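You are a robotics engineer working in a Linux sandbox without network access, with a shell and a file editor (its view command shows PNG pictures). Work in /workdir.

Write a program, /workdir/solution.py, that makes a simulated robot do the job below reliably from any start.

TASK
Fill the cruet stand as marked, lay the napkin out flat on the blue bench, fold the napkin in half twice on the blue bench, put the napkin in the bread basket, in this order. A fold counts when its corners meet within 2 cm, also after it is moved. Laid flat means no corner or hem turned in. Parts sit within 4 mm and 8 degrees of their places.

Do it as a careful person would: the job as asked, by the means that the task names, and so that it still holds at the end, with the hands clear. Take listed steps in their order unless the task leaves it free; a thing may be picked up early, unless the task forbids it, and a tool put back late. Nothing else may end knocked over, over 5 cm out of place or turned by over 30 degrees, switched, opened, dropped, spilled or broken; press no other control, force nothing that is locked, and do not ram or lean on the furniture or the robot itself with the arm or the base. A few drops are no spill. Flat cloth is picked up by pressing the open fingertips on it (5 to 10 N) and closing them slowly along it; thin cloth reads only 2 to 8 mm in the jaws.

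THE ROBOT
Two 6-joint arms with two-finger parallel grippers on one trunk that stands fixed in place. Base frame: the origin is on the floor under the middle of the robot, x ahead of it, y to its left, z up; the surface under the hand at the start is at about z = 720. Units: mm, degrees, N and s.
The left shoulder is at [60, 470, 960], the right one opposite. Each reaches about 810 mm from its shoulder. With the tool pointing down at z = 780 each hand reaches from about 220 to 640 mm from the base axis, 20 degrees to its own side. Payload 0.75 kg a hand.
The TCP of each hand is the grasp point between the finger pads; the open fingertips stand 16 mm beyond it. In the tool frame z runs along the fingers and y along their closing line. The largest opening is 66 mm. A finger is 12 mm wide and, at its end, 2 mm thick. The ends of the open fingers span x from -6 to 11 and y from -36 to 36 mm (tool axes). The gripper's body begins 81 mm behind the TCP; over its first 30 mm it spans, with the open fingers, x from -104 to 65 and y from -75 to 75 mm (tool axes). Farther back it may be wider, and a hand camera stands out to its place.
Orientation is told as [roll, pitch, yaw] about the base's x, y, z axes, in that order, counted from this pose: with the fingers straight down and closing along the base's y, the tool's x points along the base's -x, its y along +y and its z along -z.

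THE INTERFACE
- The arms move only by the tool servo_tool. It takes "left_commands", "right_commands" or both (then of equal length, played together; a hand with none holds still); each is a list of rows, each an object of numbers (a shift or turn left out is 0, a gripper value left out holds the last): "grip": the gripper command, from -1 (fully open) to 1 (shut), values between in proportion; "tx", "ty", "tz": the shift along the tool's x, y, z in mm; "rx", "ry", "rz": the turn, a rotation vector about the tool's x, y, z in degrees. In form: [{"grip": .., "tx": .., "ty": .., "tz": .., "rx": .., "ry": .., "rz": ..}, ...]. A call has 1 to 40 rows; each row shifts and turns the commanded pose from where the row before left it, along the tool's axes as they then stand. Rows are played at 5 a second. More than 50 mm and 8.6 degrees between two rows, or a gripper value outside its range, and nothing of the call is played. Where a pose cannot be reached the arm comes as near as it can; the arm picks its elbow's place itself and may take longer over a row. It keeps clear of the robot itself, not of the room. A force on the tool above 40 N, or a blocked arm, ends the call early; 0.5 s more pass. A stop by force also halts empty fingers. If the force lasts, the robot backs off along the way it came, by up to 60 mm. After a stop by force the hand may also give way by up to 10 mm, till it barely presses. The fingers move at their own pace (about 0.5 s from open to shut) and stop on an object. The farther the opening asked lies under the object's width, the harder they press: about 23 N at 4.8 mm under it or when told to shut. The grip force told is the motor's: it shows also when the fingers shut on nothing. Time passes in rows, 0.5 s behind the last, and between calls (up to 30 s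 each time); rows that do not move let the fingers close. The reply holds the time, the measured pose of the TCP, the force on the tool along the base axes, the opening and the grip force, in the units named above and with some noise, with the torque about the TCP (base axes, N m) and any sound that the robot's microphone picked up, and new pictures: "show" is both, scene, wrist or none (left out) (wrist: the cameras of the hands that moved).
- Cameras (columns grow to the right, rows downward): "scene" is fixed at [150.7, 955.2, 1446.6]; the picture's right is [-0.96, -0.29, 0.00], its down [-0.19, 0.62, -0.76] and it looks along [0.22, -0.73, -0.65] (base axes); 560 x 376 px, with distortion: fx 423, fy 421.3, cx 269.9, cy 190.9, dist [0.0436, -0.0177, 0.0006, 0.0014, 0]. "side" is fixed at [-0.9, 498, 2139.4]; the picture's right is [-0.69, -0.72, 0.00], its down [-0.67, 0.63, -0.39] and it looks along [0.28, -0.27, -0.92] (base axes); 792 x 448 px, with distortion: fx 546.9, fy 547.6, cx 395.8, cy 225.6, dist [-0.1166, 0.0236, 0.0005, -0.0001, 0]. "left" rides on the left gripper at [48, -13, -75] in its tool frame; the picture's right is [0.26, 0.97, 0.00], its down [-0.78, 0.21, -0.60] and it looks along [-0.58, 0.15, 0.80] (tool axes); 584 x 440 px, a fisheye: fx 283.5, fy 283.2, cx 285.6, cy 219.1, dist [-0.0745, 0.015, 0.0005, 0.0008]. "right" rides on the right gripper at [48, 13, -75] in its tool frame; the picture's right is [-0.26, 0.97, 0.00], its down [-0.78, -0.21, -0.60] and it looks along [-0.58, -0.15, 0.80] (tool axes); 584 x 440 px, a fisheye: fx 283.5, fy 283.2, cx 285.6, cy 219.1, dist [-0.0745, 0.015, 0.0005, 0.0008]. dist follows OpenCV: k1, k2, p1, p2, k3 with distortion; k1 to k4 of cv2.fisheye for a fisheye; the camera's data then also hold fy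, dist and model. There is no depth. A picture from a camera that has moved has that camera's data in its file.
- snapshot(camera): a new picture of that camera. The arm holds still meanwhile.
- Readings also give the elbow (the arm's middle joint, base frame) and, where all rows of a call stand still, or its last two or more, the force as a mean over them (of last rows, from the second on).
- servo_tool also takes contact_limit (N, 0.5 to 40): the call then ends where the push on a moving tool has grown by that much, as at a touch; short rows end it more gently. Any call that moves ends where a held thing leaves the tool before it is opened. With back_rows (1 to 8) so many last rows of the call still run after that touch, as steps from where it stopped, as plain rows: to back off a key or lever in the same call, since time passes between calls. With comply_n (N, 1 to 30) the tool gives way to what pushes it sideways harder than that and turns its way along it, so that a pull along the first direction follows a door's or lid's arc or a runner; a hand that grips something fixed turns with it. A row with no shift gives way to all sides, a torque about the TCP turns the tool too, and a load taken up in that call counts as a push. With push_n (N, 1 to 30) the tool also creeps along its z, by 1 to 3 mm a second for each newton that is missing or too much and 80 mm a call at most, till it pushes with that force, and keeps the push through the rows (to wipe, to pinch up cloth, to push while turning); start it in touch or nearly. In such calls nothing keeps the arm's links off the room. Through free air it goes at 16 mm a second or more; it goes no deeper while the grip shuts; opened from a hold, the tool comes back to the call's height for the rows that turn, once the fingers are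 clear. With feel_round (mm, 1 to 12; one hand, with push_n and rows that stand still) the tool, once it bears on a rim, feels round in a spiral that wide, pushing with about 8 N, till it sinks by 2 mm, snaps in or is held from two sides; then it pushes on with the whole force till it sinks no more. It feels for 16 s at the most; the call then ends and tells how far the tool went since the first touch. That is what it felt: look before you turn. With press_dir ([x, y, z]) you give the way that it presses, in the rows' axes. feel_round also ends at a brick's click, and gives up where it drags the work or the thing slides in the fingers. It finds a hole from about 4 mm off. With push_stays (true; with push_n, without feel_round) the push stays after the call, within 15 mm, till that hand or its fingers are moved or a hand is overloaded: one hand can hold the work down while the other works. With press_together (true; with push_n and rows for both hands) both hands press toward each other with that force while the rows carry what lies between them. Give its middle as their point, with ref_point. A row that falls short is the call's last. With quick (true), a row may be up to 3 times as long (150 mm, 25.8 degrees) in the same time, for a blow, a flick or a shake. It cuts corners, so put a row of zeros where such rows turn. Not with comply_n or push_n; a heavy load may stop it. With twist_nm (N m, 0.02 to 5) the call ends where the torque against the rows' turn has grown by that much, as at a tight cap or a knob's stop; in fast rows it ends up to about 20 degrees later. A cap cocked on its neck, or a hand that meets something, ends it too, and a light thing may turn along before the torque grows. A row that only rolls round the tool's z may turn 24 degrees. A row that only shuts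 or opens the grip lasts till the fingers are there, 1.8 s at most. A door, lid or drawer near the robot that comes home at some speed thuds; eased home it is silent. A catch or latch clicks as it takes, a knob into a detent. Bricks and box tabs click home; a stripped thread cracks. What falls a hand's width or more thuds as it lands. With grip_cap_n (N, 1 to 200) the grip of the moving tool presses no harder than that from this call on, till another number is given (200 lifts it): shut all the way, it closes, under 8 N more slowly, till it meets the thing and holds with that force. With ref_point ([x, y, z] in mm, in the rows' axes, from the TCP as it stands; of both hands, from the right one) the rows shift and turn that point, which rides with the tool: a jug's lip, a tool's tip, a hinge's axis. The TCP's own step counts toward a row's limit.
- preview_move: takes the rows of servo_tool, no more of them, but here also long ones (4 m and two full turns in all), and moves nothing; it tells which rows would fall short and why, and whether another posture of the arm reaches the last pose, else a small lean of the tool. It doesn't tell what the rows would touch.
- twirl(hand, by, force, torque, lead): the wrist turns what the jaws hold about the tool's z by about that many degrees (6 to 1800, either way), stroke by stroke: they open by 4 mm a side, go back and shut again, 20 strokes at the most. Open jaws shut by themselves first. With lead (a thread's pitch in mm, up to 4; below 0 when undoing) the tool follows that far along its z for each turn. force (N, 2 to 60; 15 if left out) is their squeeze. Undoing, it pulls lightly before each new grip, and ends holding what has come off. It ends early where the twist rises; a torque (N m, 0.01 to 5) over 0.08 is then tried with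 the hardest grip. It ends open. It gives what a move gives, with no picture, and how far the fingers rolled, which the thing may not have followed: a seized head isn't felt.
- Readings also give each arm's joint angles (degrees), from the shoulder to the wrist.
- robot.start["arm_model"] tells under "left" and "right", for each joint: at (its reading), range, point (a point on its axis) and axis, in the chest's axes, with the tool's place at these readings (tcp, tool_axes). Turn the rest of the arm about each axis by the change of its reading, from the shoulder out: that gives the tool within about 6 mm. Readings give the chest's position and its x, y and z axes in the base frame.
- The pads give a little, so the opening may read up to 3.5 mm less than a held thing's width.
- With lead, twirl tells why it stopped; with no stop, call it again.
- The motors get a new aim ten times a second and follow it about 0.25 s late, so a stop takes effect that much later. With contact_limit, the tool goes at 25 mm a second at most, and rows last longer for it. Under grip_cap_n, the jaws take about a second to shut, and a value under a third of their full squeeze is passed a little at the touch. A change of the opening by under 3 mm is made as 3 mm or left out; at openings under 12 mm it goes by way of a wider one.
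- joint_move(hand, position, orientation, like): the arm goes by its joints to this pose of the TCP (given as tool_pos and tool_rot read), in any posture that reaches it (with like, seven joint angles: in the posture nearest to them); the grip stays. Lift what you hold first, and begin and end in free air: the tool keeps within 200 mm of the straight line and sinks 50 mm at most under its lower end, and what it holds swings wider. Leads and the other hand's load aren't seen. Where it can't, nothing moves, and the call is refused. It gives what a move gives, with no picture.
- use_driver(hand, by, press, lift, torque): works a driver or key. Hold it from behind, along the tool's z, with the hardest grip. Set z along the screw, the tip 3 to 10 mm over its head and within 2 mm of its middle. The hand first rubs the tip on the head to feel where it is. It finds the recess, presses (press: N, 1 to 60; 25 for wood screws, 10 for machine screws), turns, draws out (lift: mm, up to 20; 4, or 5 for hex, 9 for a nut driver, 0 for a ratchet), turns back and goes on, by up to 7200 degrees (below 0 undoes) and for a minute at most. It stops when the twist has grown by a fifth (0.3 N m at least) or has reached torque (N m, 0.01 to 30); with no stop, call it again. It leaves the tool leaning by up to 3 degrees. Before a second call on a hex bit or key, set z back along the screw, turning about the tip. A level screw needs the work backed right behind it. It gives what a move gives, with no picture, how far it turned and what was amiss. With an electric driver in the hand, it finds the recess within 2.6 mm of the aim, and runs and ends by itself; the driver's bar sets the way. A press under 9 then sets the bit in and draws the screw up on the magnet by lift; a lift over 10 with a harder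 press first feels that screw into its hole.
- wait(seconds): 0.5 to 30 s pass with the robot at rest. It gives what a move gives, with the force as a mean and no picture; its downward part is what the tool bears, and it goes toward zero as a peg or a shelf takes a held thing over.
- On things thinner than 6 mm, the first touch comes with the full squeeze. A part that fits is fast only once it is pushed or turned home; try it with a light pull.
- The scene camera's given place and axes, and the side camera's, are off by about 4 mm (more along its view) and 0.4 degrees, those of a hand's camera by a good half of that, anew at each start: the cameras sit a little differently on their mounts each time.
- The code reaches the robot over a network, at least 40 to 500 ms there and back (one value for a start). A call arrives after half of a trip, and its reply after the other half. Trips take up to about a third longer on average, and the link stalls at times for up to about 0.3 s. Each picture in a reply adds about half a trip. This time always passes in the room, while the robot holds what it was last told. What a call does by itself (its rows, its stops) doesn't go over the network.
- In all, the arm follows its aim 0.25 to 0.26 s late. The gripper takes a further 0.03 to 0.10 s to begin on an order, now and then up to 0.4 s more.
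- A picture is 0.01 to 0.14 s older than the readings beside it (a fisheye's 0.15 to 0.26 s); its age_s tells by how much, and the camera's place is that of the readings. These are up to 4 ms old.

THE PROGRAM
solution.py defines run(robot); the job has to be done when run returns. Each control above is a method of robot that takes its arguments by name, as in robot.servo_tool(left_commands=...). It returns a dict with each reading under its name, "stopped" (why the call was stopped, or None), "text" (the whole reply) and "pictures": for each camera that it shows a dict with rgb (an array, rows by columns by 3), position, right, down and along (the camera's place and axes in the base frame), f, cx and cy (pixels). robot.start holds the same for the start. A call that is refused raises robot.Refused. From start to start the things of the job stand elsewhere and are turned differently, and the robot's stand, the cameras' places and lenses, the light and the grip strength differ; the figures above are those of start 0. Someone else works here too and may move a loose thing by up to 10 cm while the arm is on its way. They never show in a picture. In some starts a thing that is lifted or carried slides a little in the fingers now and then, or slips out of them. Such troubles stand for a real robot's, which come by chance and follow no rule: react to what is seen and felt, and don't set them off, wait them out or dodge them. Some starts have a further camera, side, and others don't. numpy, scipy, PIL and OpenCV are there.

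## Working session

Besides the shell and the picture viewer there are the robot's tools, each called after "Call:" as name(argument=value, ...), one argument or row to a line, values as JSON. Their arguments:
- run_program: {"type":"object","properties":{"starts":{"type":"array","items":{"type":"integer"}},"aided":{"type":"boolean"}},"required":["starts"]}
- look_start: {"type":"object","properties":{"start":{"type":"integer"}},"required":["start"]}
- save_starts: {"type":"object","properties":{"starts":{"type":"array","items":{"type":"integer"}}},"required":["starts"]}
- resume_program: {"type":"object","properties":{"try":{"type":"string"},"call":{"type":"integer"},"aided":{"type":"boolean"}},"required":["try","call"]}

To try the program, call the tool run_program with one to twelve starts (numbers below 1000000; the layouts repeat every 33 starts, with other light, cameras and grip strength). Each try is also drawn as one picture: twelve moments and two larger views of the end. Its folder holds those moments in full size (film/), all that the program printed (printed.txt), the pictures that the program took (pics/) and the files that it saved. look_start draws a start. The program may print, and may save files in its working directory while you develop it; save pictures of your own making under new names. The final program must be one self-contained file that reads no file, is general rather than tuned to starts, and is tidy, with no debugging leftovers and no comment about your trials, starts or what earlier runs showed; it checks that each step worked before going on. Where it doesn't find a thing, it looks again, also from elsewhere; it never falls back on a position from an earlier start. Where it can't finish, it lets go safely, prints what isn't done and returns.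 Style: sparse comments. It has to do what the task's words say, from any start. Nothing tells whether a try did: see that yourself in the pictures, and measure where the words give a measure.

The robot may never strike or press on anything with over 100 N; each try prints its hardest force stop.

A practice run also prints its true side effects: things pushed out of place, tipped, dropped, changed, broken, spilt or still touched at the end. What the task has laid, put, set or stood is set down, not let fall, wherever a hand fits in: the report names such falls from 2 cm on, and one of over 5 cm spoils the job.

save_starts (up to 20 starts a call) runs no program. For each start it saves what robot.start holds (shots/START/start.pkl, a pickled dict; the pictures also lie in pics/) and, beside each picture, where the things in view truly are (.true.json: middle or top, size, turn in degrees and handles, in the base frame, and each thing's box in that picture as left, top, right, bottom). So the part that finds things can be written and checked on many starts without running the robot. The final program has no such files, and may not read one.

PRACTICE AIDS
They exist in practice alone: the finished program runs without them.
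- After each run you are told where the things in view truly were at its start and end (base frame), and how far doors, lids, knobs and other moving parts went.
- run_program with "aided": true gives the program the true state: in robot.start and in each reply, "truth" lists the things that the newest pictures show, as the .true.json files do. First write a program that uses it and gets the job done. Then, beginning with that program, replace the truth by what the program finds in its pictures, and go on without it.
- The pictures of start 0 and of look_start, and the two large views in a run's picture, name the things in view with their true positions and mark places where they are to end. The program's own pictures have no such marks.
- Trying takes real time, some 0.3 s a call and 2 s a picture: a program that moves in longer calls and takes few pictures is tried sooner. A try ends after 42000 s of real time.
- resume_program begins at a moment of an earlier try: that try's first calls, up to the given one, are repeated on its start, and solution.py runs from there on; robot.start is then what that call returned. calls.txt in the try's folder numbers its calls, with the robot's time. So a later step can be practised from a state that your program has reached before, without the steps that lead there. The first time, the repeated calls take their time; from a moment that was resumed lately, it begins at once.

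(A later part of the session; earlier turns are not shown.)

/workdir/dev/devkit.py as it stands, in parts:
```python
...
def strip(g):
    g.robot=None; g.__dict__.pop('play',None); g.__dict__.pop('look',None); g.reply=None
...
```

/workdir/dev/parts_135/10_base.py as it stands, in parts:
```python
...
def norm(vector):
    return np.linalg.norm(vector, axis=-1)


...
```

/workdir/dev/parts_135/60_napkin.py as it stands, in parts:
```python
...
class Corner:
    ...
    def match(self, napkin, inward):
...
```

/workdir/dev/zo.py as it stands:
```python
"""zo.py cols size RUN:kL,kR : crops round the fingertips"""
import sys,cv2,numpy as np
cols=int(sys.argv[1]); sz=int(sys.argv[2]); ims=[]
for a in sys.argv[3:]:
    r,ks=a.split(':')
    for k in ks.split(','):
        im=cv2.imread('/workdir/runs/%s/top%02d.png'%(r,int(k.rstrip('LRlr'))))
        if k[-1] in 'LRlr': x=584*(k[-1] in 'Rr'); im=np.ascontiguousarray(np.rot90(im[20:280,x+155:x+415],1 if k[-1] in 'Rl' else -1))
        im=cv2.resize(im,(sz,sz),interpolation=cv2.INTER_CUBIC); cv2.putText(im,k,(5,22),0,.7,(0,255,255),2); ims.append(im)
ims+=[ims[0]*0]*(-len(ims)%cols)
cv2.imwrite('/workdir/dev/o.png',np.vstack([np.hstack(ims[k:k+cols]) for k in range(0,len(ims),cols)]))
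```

View /workdir/dev/o.png

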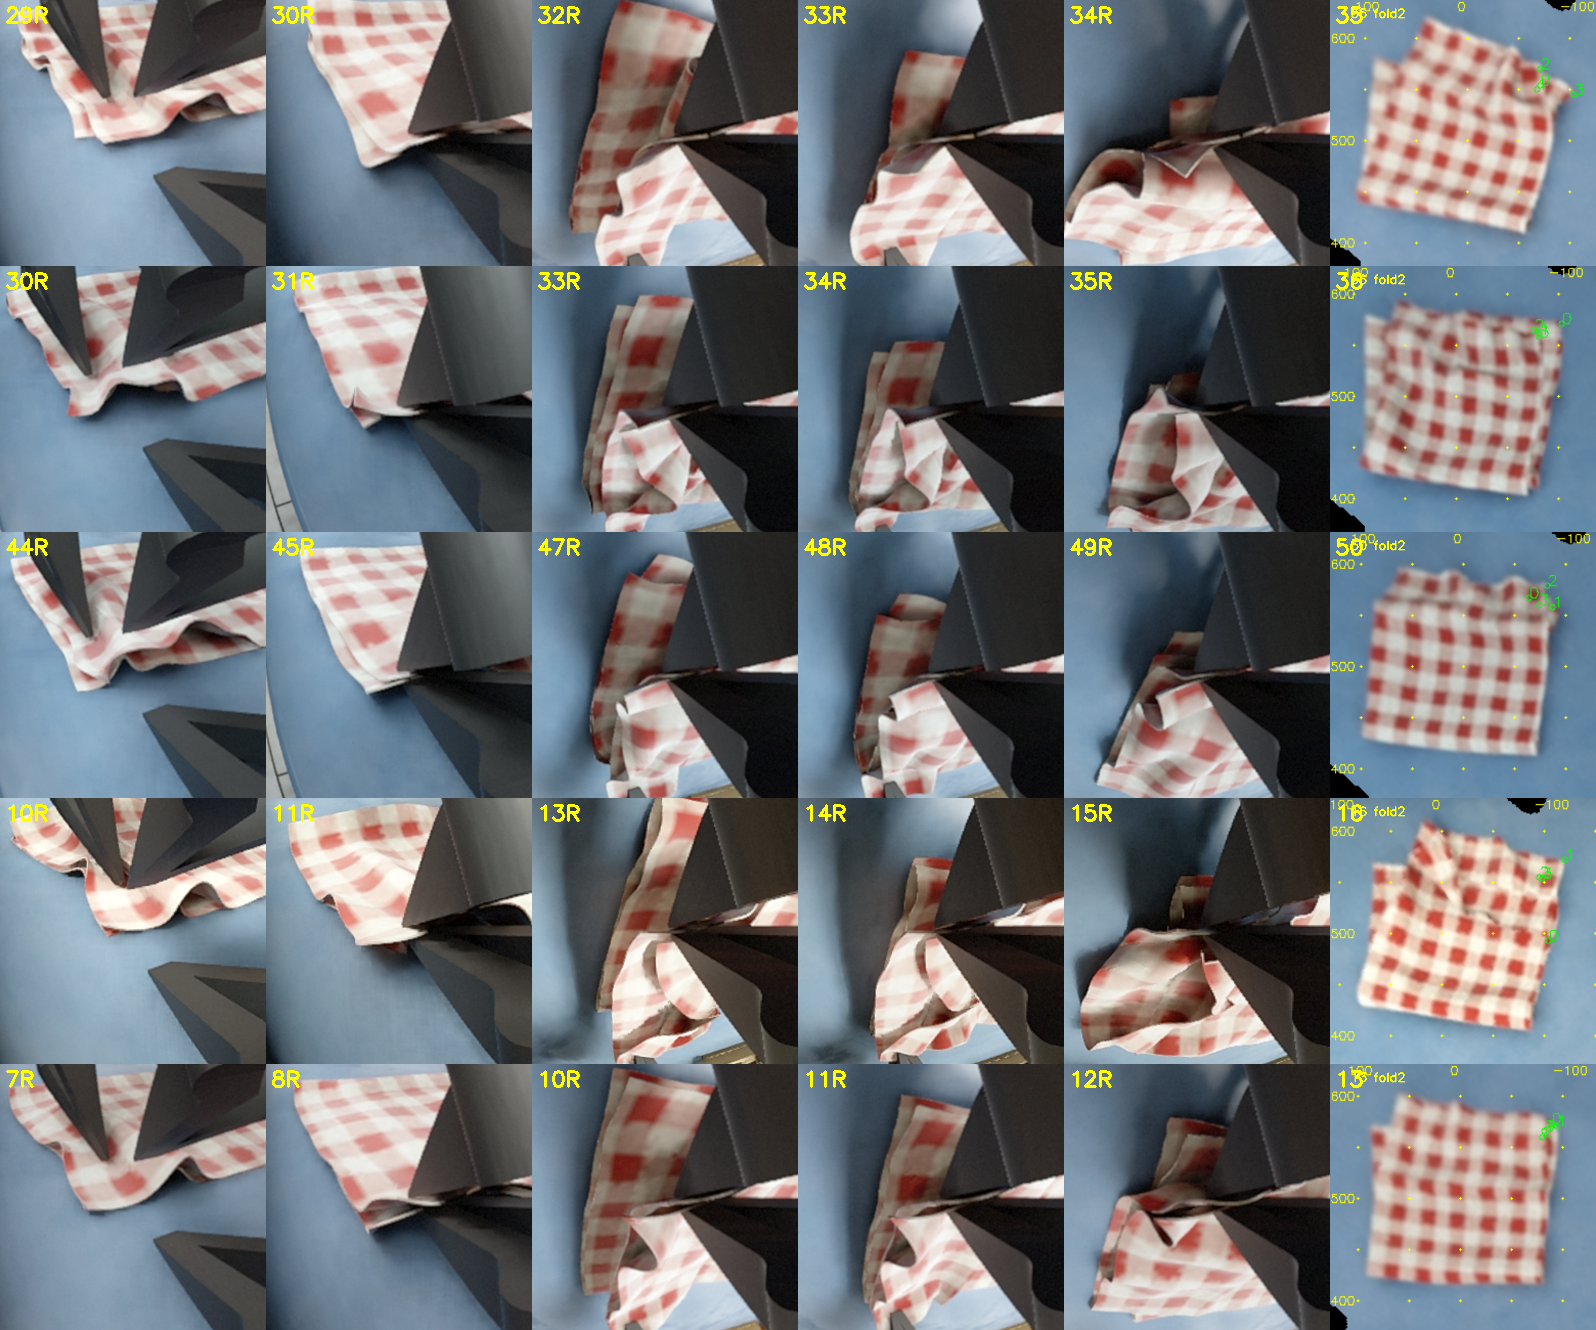

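```bash
cd /workdir/runs; f(){ awk "/pic$2 /,/pic$3 /" 135_start$1/out.txt | sed 's/\(left\|right\) joints allow.*//' | cut -c1-190 | grep -v "^\[" ; }; f 35 29 35; echo; f 41 30 36; echo; f 60 8 16
```

```text
1266 pic29 arched [[571, -79, 1], [566, -76, 1], [252, -59, 2], [261, -72, 6]] 0.47 top 24 gaps [5, 16]
mouth [23.3 -4.   7.7] 62.345570645159555 3.36741392904013
1285 slid [[571, -79, 1], [566, -76, 1], [240, -49, 13], [244, -56, 22]] 0.48 top 24 gaps [5, 12]
clamp 2.2 [25.5 24.3  2.9]
1294 pic30 clamped [[571, -79, 1], [566, -76, 1], [235, -59, 10], [242, -68, 23]] 0.49 top 24 gaps [5, 17]
corner [-1. 19.]
under 0.0
1300 lifted [[571, -79, 1], [566, -76, 1], [249, -59, 53], [256, -69, 64]] 0.46 top 64 gaps [5, 16]
corner [-2.5 21.5]
clamp 1.9 [25.  12.1  5.3]
1325 pic31 clamped [[571, -79, 1], [566, -76, 1], [235, -58, 17], [242, -67, 30]] 0.48 top 30 gaps [5, 17]
lag 12 -1.2095410401148872
lag 5 3.6655361738169265
lag -2 9.168474579521426
under 0.0
1332 lifted [[565, -80, 1], [561, -76, 1], [262, -56, 79], [269, -65, 90]] 0.45 top 94 gaps [5, 15]
OFF left 1348.0 [539.3  89.1 762.9  46.   10.9 169.2] [ -5.7 -11.9   7.7   1.2   0.9  -1.2] 11 
OFF right 1348.0 [ 536.5  -69.7  762.9  -46.    10.9 -171.6] [-4.   8.2  6.2 -0.9  0.2  0.2] 12 
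OFF left 1349.1 [539.3  89.1 762.9  46.   10.9 169.2] [-4.4 -9.7  4.3  0.4  0.1 -0.3] 11 
OFF right 1349.1 [ 536.5  -69.7  762.9  -46.    10.9 -171.6] [-3.8  8.9  5.  -0.8  0.4  0.4] 12 
OFF left 1350.2 [539.3  89.1 762.9  46.   10.9 169.2] [-5.8 -9.4  3.8  0.4  0.1 -1. ] 11 
OFF right 1350.2 [ 536.5  -69.7  762.9  -46.    10.9 -171.6] [-4.6  7.1  3.3 -0.3 -0.1  0.4] 12 
1351 pic32 over [[560, -81, 1], [555, -77, 1], [553, -56, 51], [540, -70, 54]] 0.23 top 55 gaps [6, 56, 54, 57, 55, 19]
corner [2.  7.5]
corner [14. -1.]
left 27.55440701296369
1361 pic33 laid [[560, -81, 1], [555, -77, 1], [563, -69, 46], [552, -85, 47]] 0.23 top 47 gaps [6, 46, 46, 46, 46, 19]
OFF left 1365.0 [547.1  51.3 763.5  46.   10.9 169.2] [17.5 26.1 -7.6 -1.5 -0.   2. ] 6 
OFF right 1368.9 [ 536.4  -70.7  742.9  -46.    10.9 -171.6] [ 17.9 -28.7  -4.    1.5   0.5  -1.5] 9 
1373 pic34 laid [[554, -63, 1], [550, -62, 1], [555, -60, 31], [545, -77, 31]] 0.26 top 32 gaps [4, 30, 30, 34, 33, 19]
RESULT fold1 34 True the strip's layers were not all caught
1394 pic35 fold2 [[554, -71, 1], [550, -68, 0], [570, -71, 3], [545, -104, 3]] 0.27 top 28 gaps [5, 16, 20, 34, 36, 41]

1101 pic30 arched [[259, -77, 7], [266, -69, 1], [576, -74, 1], [569, -80, 1]] 0.48 top 24 gaps [12, 9]
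mouth [15.9 -7.5 13.6] 39.904422837384544 11.542771014247156
1117 slid [[244, -69, 15], [249, -64, 5], [576, -74, 1], [569, -80, 1]] 0.49 top 24 gaps [12, 9]
clamp 1.8 [27.5 24.2  5.4]
1125 pic31 clamped [[245, -70, 21], [249, -65, 6], [576, -74, 1], [569, -80, 1]] 0.49 top 24 gaps [16, 9]
corner [ 5.  24.5]
under 0.0
1128 lifted [[256, -71, 59], [260, -66, 45], [576, -74, 1], [569, -80, 1]] 0.48 top 59 gaps [15, 9]
corner [-5.5  4.5]
clamp 1.5 [23.4 12.6  3.3]
1147 pic32 clamped [[241, -70, 23], [245, -65, 9], [576, -74, 1], [569, -80, 1]] 0.49 top 24 gaps [15, 9]
lag 12 -1.563460955531962
lag 5 -3.0307894148705516
lag -2 -0.5010017116187893
lag -9 3.873056043449731
lag -16 7.856686356146172
under 0.0
1154 lifted [[265, -75, 79], [269, -59, 69], [571, -75, 1], [563, -81, 1]] 0.45 top 81 gaps [19, 9]
1171 pic33 over [[564, -67, 52], [563, -42, 35], [565, -75, 1], [557, -80, 1]] 0.23 top 52 gaps [30, 51, 47, 53, 51, 9]
corner [2.5 0. ]
corner [ 11.5 -19.5]
left 8.262746962698786
1176 pic34 laid [[563, -86, 46], [558, -68, 30], [565, -75, 1], [557, -80, 1]] 0.25 top 46 gaps [24, 46, 30, 45, 31, 9]
1185 pic35 laid [[567, -93, 26], [558, -75, 14], [564, -76, 1], [557, -81, 1]] 0.26 top 35 gaps [23, 30, 14, 29, 14, 8]
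RESULT fold1 24 True the strip's layers were not all caught
1203 pic36 fold2 [[571, -103, 6], [561, -81, 3], [565, -76, 1], [558, -81, 1]] 0.27 top 30 gaps [24, 28, 6, 26, 3, 8]

 622 pic8 arched [[259, -69, 1], [258, -70, 8], [572, -88, 2], [573, -87, 1]] 0.47 top 23 gaps [7, 1]
mouth [14.9 -5.   4.8] 56.87429850536108 2.3888305899447806
 626 pic9 arched [[265, -69, 1], [263, -70, 7], [572, -88, 2], [573, -87, 1]] 0.46 top 23 gaps [6, 1]
mouth [19.5 -5.   5.3] 56.48741399629246 2.312968200116064
 629 pic10 arched [[272, -71, 1], [271, -71, 7], [572, -88, 2], [573, -87, 1]] 0.45 top 23 gaps [6, 1]
mouth [27.1 -5.5  5.4] 61.053695901678125 1.500734815184952
 646 slid [[258, -46, 11], [251, -47, 26], [559, -98, 2], [559, -99, 1]] 0.46 top 29 gaps [16, 1]
OFF right 653.7 [271.8 -62.5 733.3  52.    0.   -4.1] [ 2.7  6.2 10.6  1.  -0.9  0.1] -30 
clamp 2.0 [30.3 29.9 13.5]
 654 pic11 clamped [[263, -47, 15], [247, -55, 24], [559, -98, 2], [559, -99, 1]] 0.47 top 27 gaps [20, 1]
corner [11. 30.]
under 0.0
 658 lifted [[272, -53, 48], [257, -61, 56], [559, -98, 2], [559, -99, 1]] 0.45 top 60 gaps [19, 1]
OFF right 660.0 [269.8 -62.4 739.9  52.    0.   -4.1] [ 2.6  1.3  7.8  0.1 -0.1 -0.2] -30 right hand out of reach, approached as far as the arm can: row 3 (row 3: the arm would meet the robo
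corner [-4. -4.]
clamp 1.8 [25.1 13.5  5.1]
 678 pic12 clamped [[260, -50, 18], [244, -58, 27], [559, -98, 2], [559, -99, 1]] 0.47 top 30 gaps [20, 1]
lag 12 -1.51746804398746
lag 5 2.9162808330577503
lag -2 6.899668350809543
under 0.0
 683 lifted [[284, -52, 71], [268, -61, 77], [558, -97, 2], [557, -99, 1]] 0.44 top 83 gaps [19, 2]
 701 pic13 over [[555, -60, 43], [565, -75, 51], [554, -95, 2], [555, -97, 1]] 0.23 top 51 gaps [19, 53, 54, 55, 55, 2]
corner [10.5  8. ]
corner [ 17.  -19.5]
left 26.926838000200455
 708 pic14 laid [[555, -87, 34], [566, -102, 44], [554, -95, 2], [555, -97, 1]] 0.24 top 44 gaps [21, 33, 44, 34, 44, 2]
OFF left 710.6 [542.8  44.4 763.5  46.   10.9 168.9] [ 8.3 11.2 -3.4 -0.6 -0.4  1.1] 6 
OFF right 714.3 [ 539.9  -98.5  742.9  -46.    10.9 -173.8] [  9.8 -14.6  -3.5   0.9   0.   -1.2] 12 
 717 pic15 laid [[552, -89, 31], [561, -100, 27], [555, -94, 2], [554, -98, 1]] 0.26 top 36 gaps [15, 29, 26, 31, 27, 4]
RESULT fold1 62 True the strip's layers were not all caught
 735 pic16 fold2 [[493, -104, 9], [572, -120, 1], [555, -95, 2], [554, -98, 0]] 0.27 top 25 gaps [80, 62, 30, 61, 28, 3]
```

```bash
cd /workdir/dev; sed -n 255,375p parts/10_base.py
```

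```text
        q = q - self.errors[:6] + max(0, self.crank + 12 - q[2]) * np.array([0, -0.5, 1, 0, -0.5, 0])
        return q, min(spare, (q - self.limits[:, 0]).min(), (self.limits[:, 1] - q).min(), q[2] - self.crank - 10)

    def pose(self, joints=None):
        joints = self.joints if joints is None else joints
        position, axes = self.frame(joints)
        angles = tool_angles(axes)
        expected = self.side * (joints[5] - joints[0])
        angles[2] = expected + wrap(angles[2] - expected)
        return np.r_[position, angles]

    def lag(self, q):
        """How far the soft joints sag from their command, and how far friction lets them trail it."""
        sines = np.sin(np.radians([q[1] + self.crank, q[1] + q[2], q[1] + q[2] + q[4]]))
        elbow = 3.0 * sines[1] + 0.65 * sines[2]
        shoulder = 5.4 * sines[0] + elbow
        return (np.array([0, 0.2 * shoulder, 0.12 * elbow, 0, 0, 0]),
                np.array([0.18, 0.5 + 0.11 * abs(shoulder), 0.45, 0.15, 0.25, 0.18]))

    def give(self, force):
        """How far a force on the fingers shifts and turns the tool."""
        here, axes = self.frame()
        slopes = np.array([self.frame(self.joints + step)[0] - here for step in np.eye(6)])
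        there, bent = self.frame(self.joints + SOFTNESS * (slopes @ force) * 0.0573)
        return np.r_[there - here, wrap(tool_angles(bent) - tool_angles(axes))]

    def drag(self):
        """Where each joint stands in its friction band: 1 when it is being drawn upward, -1 downward."""
        sag, friction = self.lag(self.joints)
        return (self.command + sag - self.joints) / friction

    def assume(self, drag):
        sag, friction = self.lag(self.joints)
        self.command = self.joints - sag + drag * friction

    def rows(self, poses, grips):
        """Servo rows that lead through the poses; with each, its joint command and how the joints then move."""
        q, drag = self.joints, np.clip(self.drag(), -1, 1)
        position, axes = self.forward(self.command)
        rows, states, run = [], [], np.zeros(6)
        for pose, grip in zip(poses, grips):
            step = self.solve(pose, q)[0] - q
            q, drag = q + step, np.clip(drag + step / 0.06, -1, 1)
            run = np.where(run * step > 0, run, 0) + step
            sag, friction = self.lag(q)
            aim, aim_axes = self.forward(q - sag + drag * friction)
            shift, twist = axes.T @ (aim - position), turn_of(axes.T @ aim_axes)
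            shift, twist = shift * min(1, 49.5 / (norm(shift) + 1e-9)), twist * min(1, 8.5 / (norm(twist) + 1e-9))
            position, axes = position + axes @ shift, axes @ turn(twist)
            rows.append(dict(zip(("tx", "ty", "tz", "rx", "ry", "rz", "grip"), map(float, [*shift, *twist, grip]))))
            states.append((self.inverse(position, axes, q)[0], run))
        return rows, states


def grip_for(width):
    return float(np.clip(1 - width / 33.0, -1, 1))


class Rig:
    def __init__(self, robot):
        self.robot = robot
        self.left, self.right = Arm(robot.start, "left"), Arm(robot.start, "right")
        self.arms = [self.left, self.right]
        self.fixed = [name for name in ("side", "scene") if name in robot.start["pictures"]]
        self.rested = True

    def other(self, arm):
        return self.right if arm is self.left else self.left

    def note(self, reply):
        self.reply, self.rested = reply, False
        for arm in self.arms:
            arm.read(reply)
        return reply["stopped"]

    def play(self, paths, grips=None, pressing=False, **options):
        """Plays equally long lists of poses, one a row; returns why it was stopped, or None."""
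        first, count = 0, len(next(iter(paths.values())))
        grips = {arm: np.broadcast_to((grips or {}).get(arm, arm.grip), count) for arm in paths}
        while first < count:
            last = first + int(np.ceil((count - first) / np.ceil((count - first) / 40)))
            commands, states = {}, {}
            for arm, path in paths.items():
                commands[arm.name + "_commands"], states[arm] = arm.rows(path[first:last], grips[arm][first:last])
            stopped = self.note(self.robot.servo_tool(**commands, **options))
            cut = re.search(r"(?:the arm can:|stopped in) row (\d+)", self.reply["text"])
            if cut:
                last = min(last, first + max(1, int(cut[1])))
            for arm, path in paths.items():
                (arm.command, run), arm.goal = states[arm][last - first - 1], np.array(path[last - 1])
                arm.grip = float(grips[arm][last - 1])
                if stopped or cut and norm(arm.pose()[:3] - arm.goal[:3]) > 12:
                    arm.command, arm.goal = arm.joints - arm.lag(arm.joints)[0], arm.pose()
                elif not pressing:
                    known = np.where(np.abs(run) > 1, np.sign(run), 0)
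                    arm.assume(np.clip(arm.drag(), np.where(known > 0, 0.8, -1.2), np.where(known < 0, -0.8, 1.2)))
            # bunched cloth that settles in the jaws is told as lost
            if stopped and not ("left the tool" in stopped and all(1 < arm.width < 12 for arm in paths)):
                return stopped
            if any(norm(arm.goal[:3] - path[last - 1][:3]) > 60 for arm, path in paths.items()):
                return "out of reach"
            first = last
        return None

    def move(self, routes, speed=170, grips=None, **options):
        """Moves the arms together along straight lines through their waypoints."""
        routes = {arm: np.vstack([arm.goal, np.atleast_2d(route)]) for arm, route in routes.items()}
        paths = {arm: [] for arm in routes}
        for leg in range(len(next(iter(routes.values()))) - 1):
            steps = np.array([route[leg + 1] - route[leg] for route in routes.values()])
            count = int(max(norm(steps[:, :3]).max() / (speed / 5), norm(steps[:, 3:]).max() / 7)) + 1
            for (arm, route), step in zip(routes.items(), steps):
                paths[arm] += [route[leg] + step * (k + 1) / count for k in range(count)]
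        return self.play(paths, grips, **options)

    def travel(self, routes, speed=170, grips=None):
        stopped = self.move(routes, speed, grips)
        if stopped:
            raise Mishap("an arm was stopped on its way: " + stopped)

    def settle(self, arms, within=1.0, tries=4):
```

```bash
cd /workdir/dev; python3 zo.py 6 266 135_start35:4,9L,10L,11L,12L,13 135_start41:7,12L,13L,14L,15L,16 135_start41:41,46L,47L,48L,49L,50 135_start60:29,34L,35L,36L,37L,38; cat > k11.py <<'E'
"""fold 2 stages: top pair minus bottom pair"""
import sys,glob,re,ast,numpy as np
for f in sorted(sum((glob.glob('/workdir/runs/%s_*/out.txt'%r)+glob.glob('/workdir/runs/%s_*/printed.txt'%r) for r in sys.argv[1:]),[])):
    near=None
    for l in open(f):
        m=re.match(r' *(\d+) (pic\d+ )?(\w+) (\[\[.*?\]\])',l)
        if l.startswith(('corner','left ','aim')): print(l.strip().replace('corner ','c')[:22],end=' ')
        if not m: continue
        oc=np.array(ast.literal_eval(m[4])); t=m[3]
        if t=='fold1': near=oc[:,0]<400; b0=oc[~near].mean(0); print('\n',f.split('/')[3],m[2],end=' ')
        elif t in('over','laid','fold2') and near is not None and near.sum()==2:
            print(t[0]+':',(oc[near].mean(0)-oc[~near].mean(0)).round().astype(int)[:2],end=' ')
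            if t!='laid': print('b',(oc[~near].mean(0)-b0).round().astype(int)[:2],end=' ')
            if t=='fold2': print('gap',int(np.linalg.norm(oc[:,None]-oc,axis=2).max()),end=' '); near=None
print()
E
python3 k11.py 131 133 135 | grep "o:"
```

```text
 131_start34 pic0  c[ 1.  -2.5] c[-11.5  19.5] c[0.  6.5] o: [-29   8] b [-8 -2] c[7.5 1. ] c[ 8.  -0.5] left 3.867435603392968 l: [-24   8] l: [-9  8] f: [-4  3] b [-8 -3] gap 12 
 133_start34 pic0  c[ 1.  -2.5] c[ 2.  20.5] c[-1.  5.] o: [-12  22] b [-13  -6] c[7. 2.] c[10.5 -3.5] left 6.988888947772907 l: [-8 20] l: [-9 18] f: [-2  2] b [-12  -6] gap 21 aim 130 0.97 aim 111 0.81 aim 115 0.88 aim 148 0.98 aim 139 0.97 aim 119 0.97 aim 111 1.0 aim 107 0.97 aim 75 0.97 aim 67 0.96 aim 71 0.79 aim 64 0.62 aim 64 0.6 
 135_start35 pic4  c[1.5 0.5] c[ 0.5 21.5] c[-5.5 10.5] o: [-4 18] b [-12  -3] c[7. 3.] c[ 9.5 -1.5] left 17.03093764744452 l: [ 6 10] l: [ 3 11] f: [  9 -10] b [-12  -4] gap 17 
 135_start35 pic26  c[2.  3.5] c[-1. 19.] c[-2.5 21.5] o: [-11  16] b [-15  -3] c[2.  7.5] c[14. -1.] left 27.55440701296369 l: [0 2] l: [-2 -6] f: [  6 -18] b [-20   6] gap 41 aim 127 0.99 aim 99 0.92 aim 143 0.99 aim 142 0.99 aim 131 0.97 aim 141 0.94 aim 68 0.85 aim 64 0.83 aim 74 0.93 aim 69 0.88 aim 70 0.86 
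 135_start41 pic7  c[1.5 3. ] c[ 0.  25.5] c[-4.5  9. ] o: [-3  7] b [-14  -4] c[ 4.5 -2. ] c[10.5 -1.5] left -16.3514805342767 l: [-1  6] l: [3 6] f: [ 4 -6] b [-14  -6] gap 17 
 135_start41 pic27  c[1.5 4. ] c[ 5.  24.5] c[-5.5  4.5] o: [ 2 23] b [-14  -2] c[2.5 0. ] c[ 11.5 -19.5] left 8.262746962698786 l: [0 0] l: [ 2 -6] f: [  4 -14] b [-14  -3] gap 28 
 135_start41 pic41  c[2.5 6.5] c[ 6.  24.5] c[-2.5 11.5] o: [-2 16] b [-11  -2] c[9.  1.5] c[ 14.5 -19.5] left 17.20363676375403 l: [-6 -2] l: [-4 -5] f: [  5 -16] b [-10  -3] gap 26 aim 119 0.95 aim 105 0.83 aim 103 0.83 aim 105 0.81 aim 89 0.74 aim 89 0.75 aim 95 0.78 aim 136 0.96 aim 135 0.98 aim 134 0.98 aim 103 0.97 aim 97 1.0 aim 75 0.87 aim 60 0.81 aim 61 0.82 aim 67 0.76 aim 60 0.52 aim 56 0.71 
 135_start60 pic5  c[0.5 3.5] c[11. 30.] c[-4. -4.] o: [ 6 28] b [-22 -10] c[10.5  8. ] c[ 17.  -19.5] left 26.92683800020045 l: [6 2] l: [2 2] f: [-22 -16] b [-22 -10] gap 81 
 135_start60 pic29  c[ 5. 11.] c[-0.5 18.5] c[-3.  -2.5] o: [-4  6] b [-14  -3] c[ 2.5 -5.5] c[12.5  5. ] left -7.52607306024916 l: [-9 12] l: [-4  8] f: [-4 -8] b [-12  -2] gap 17 
```

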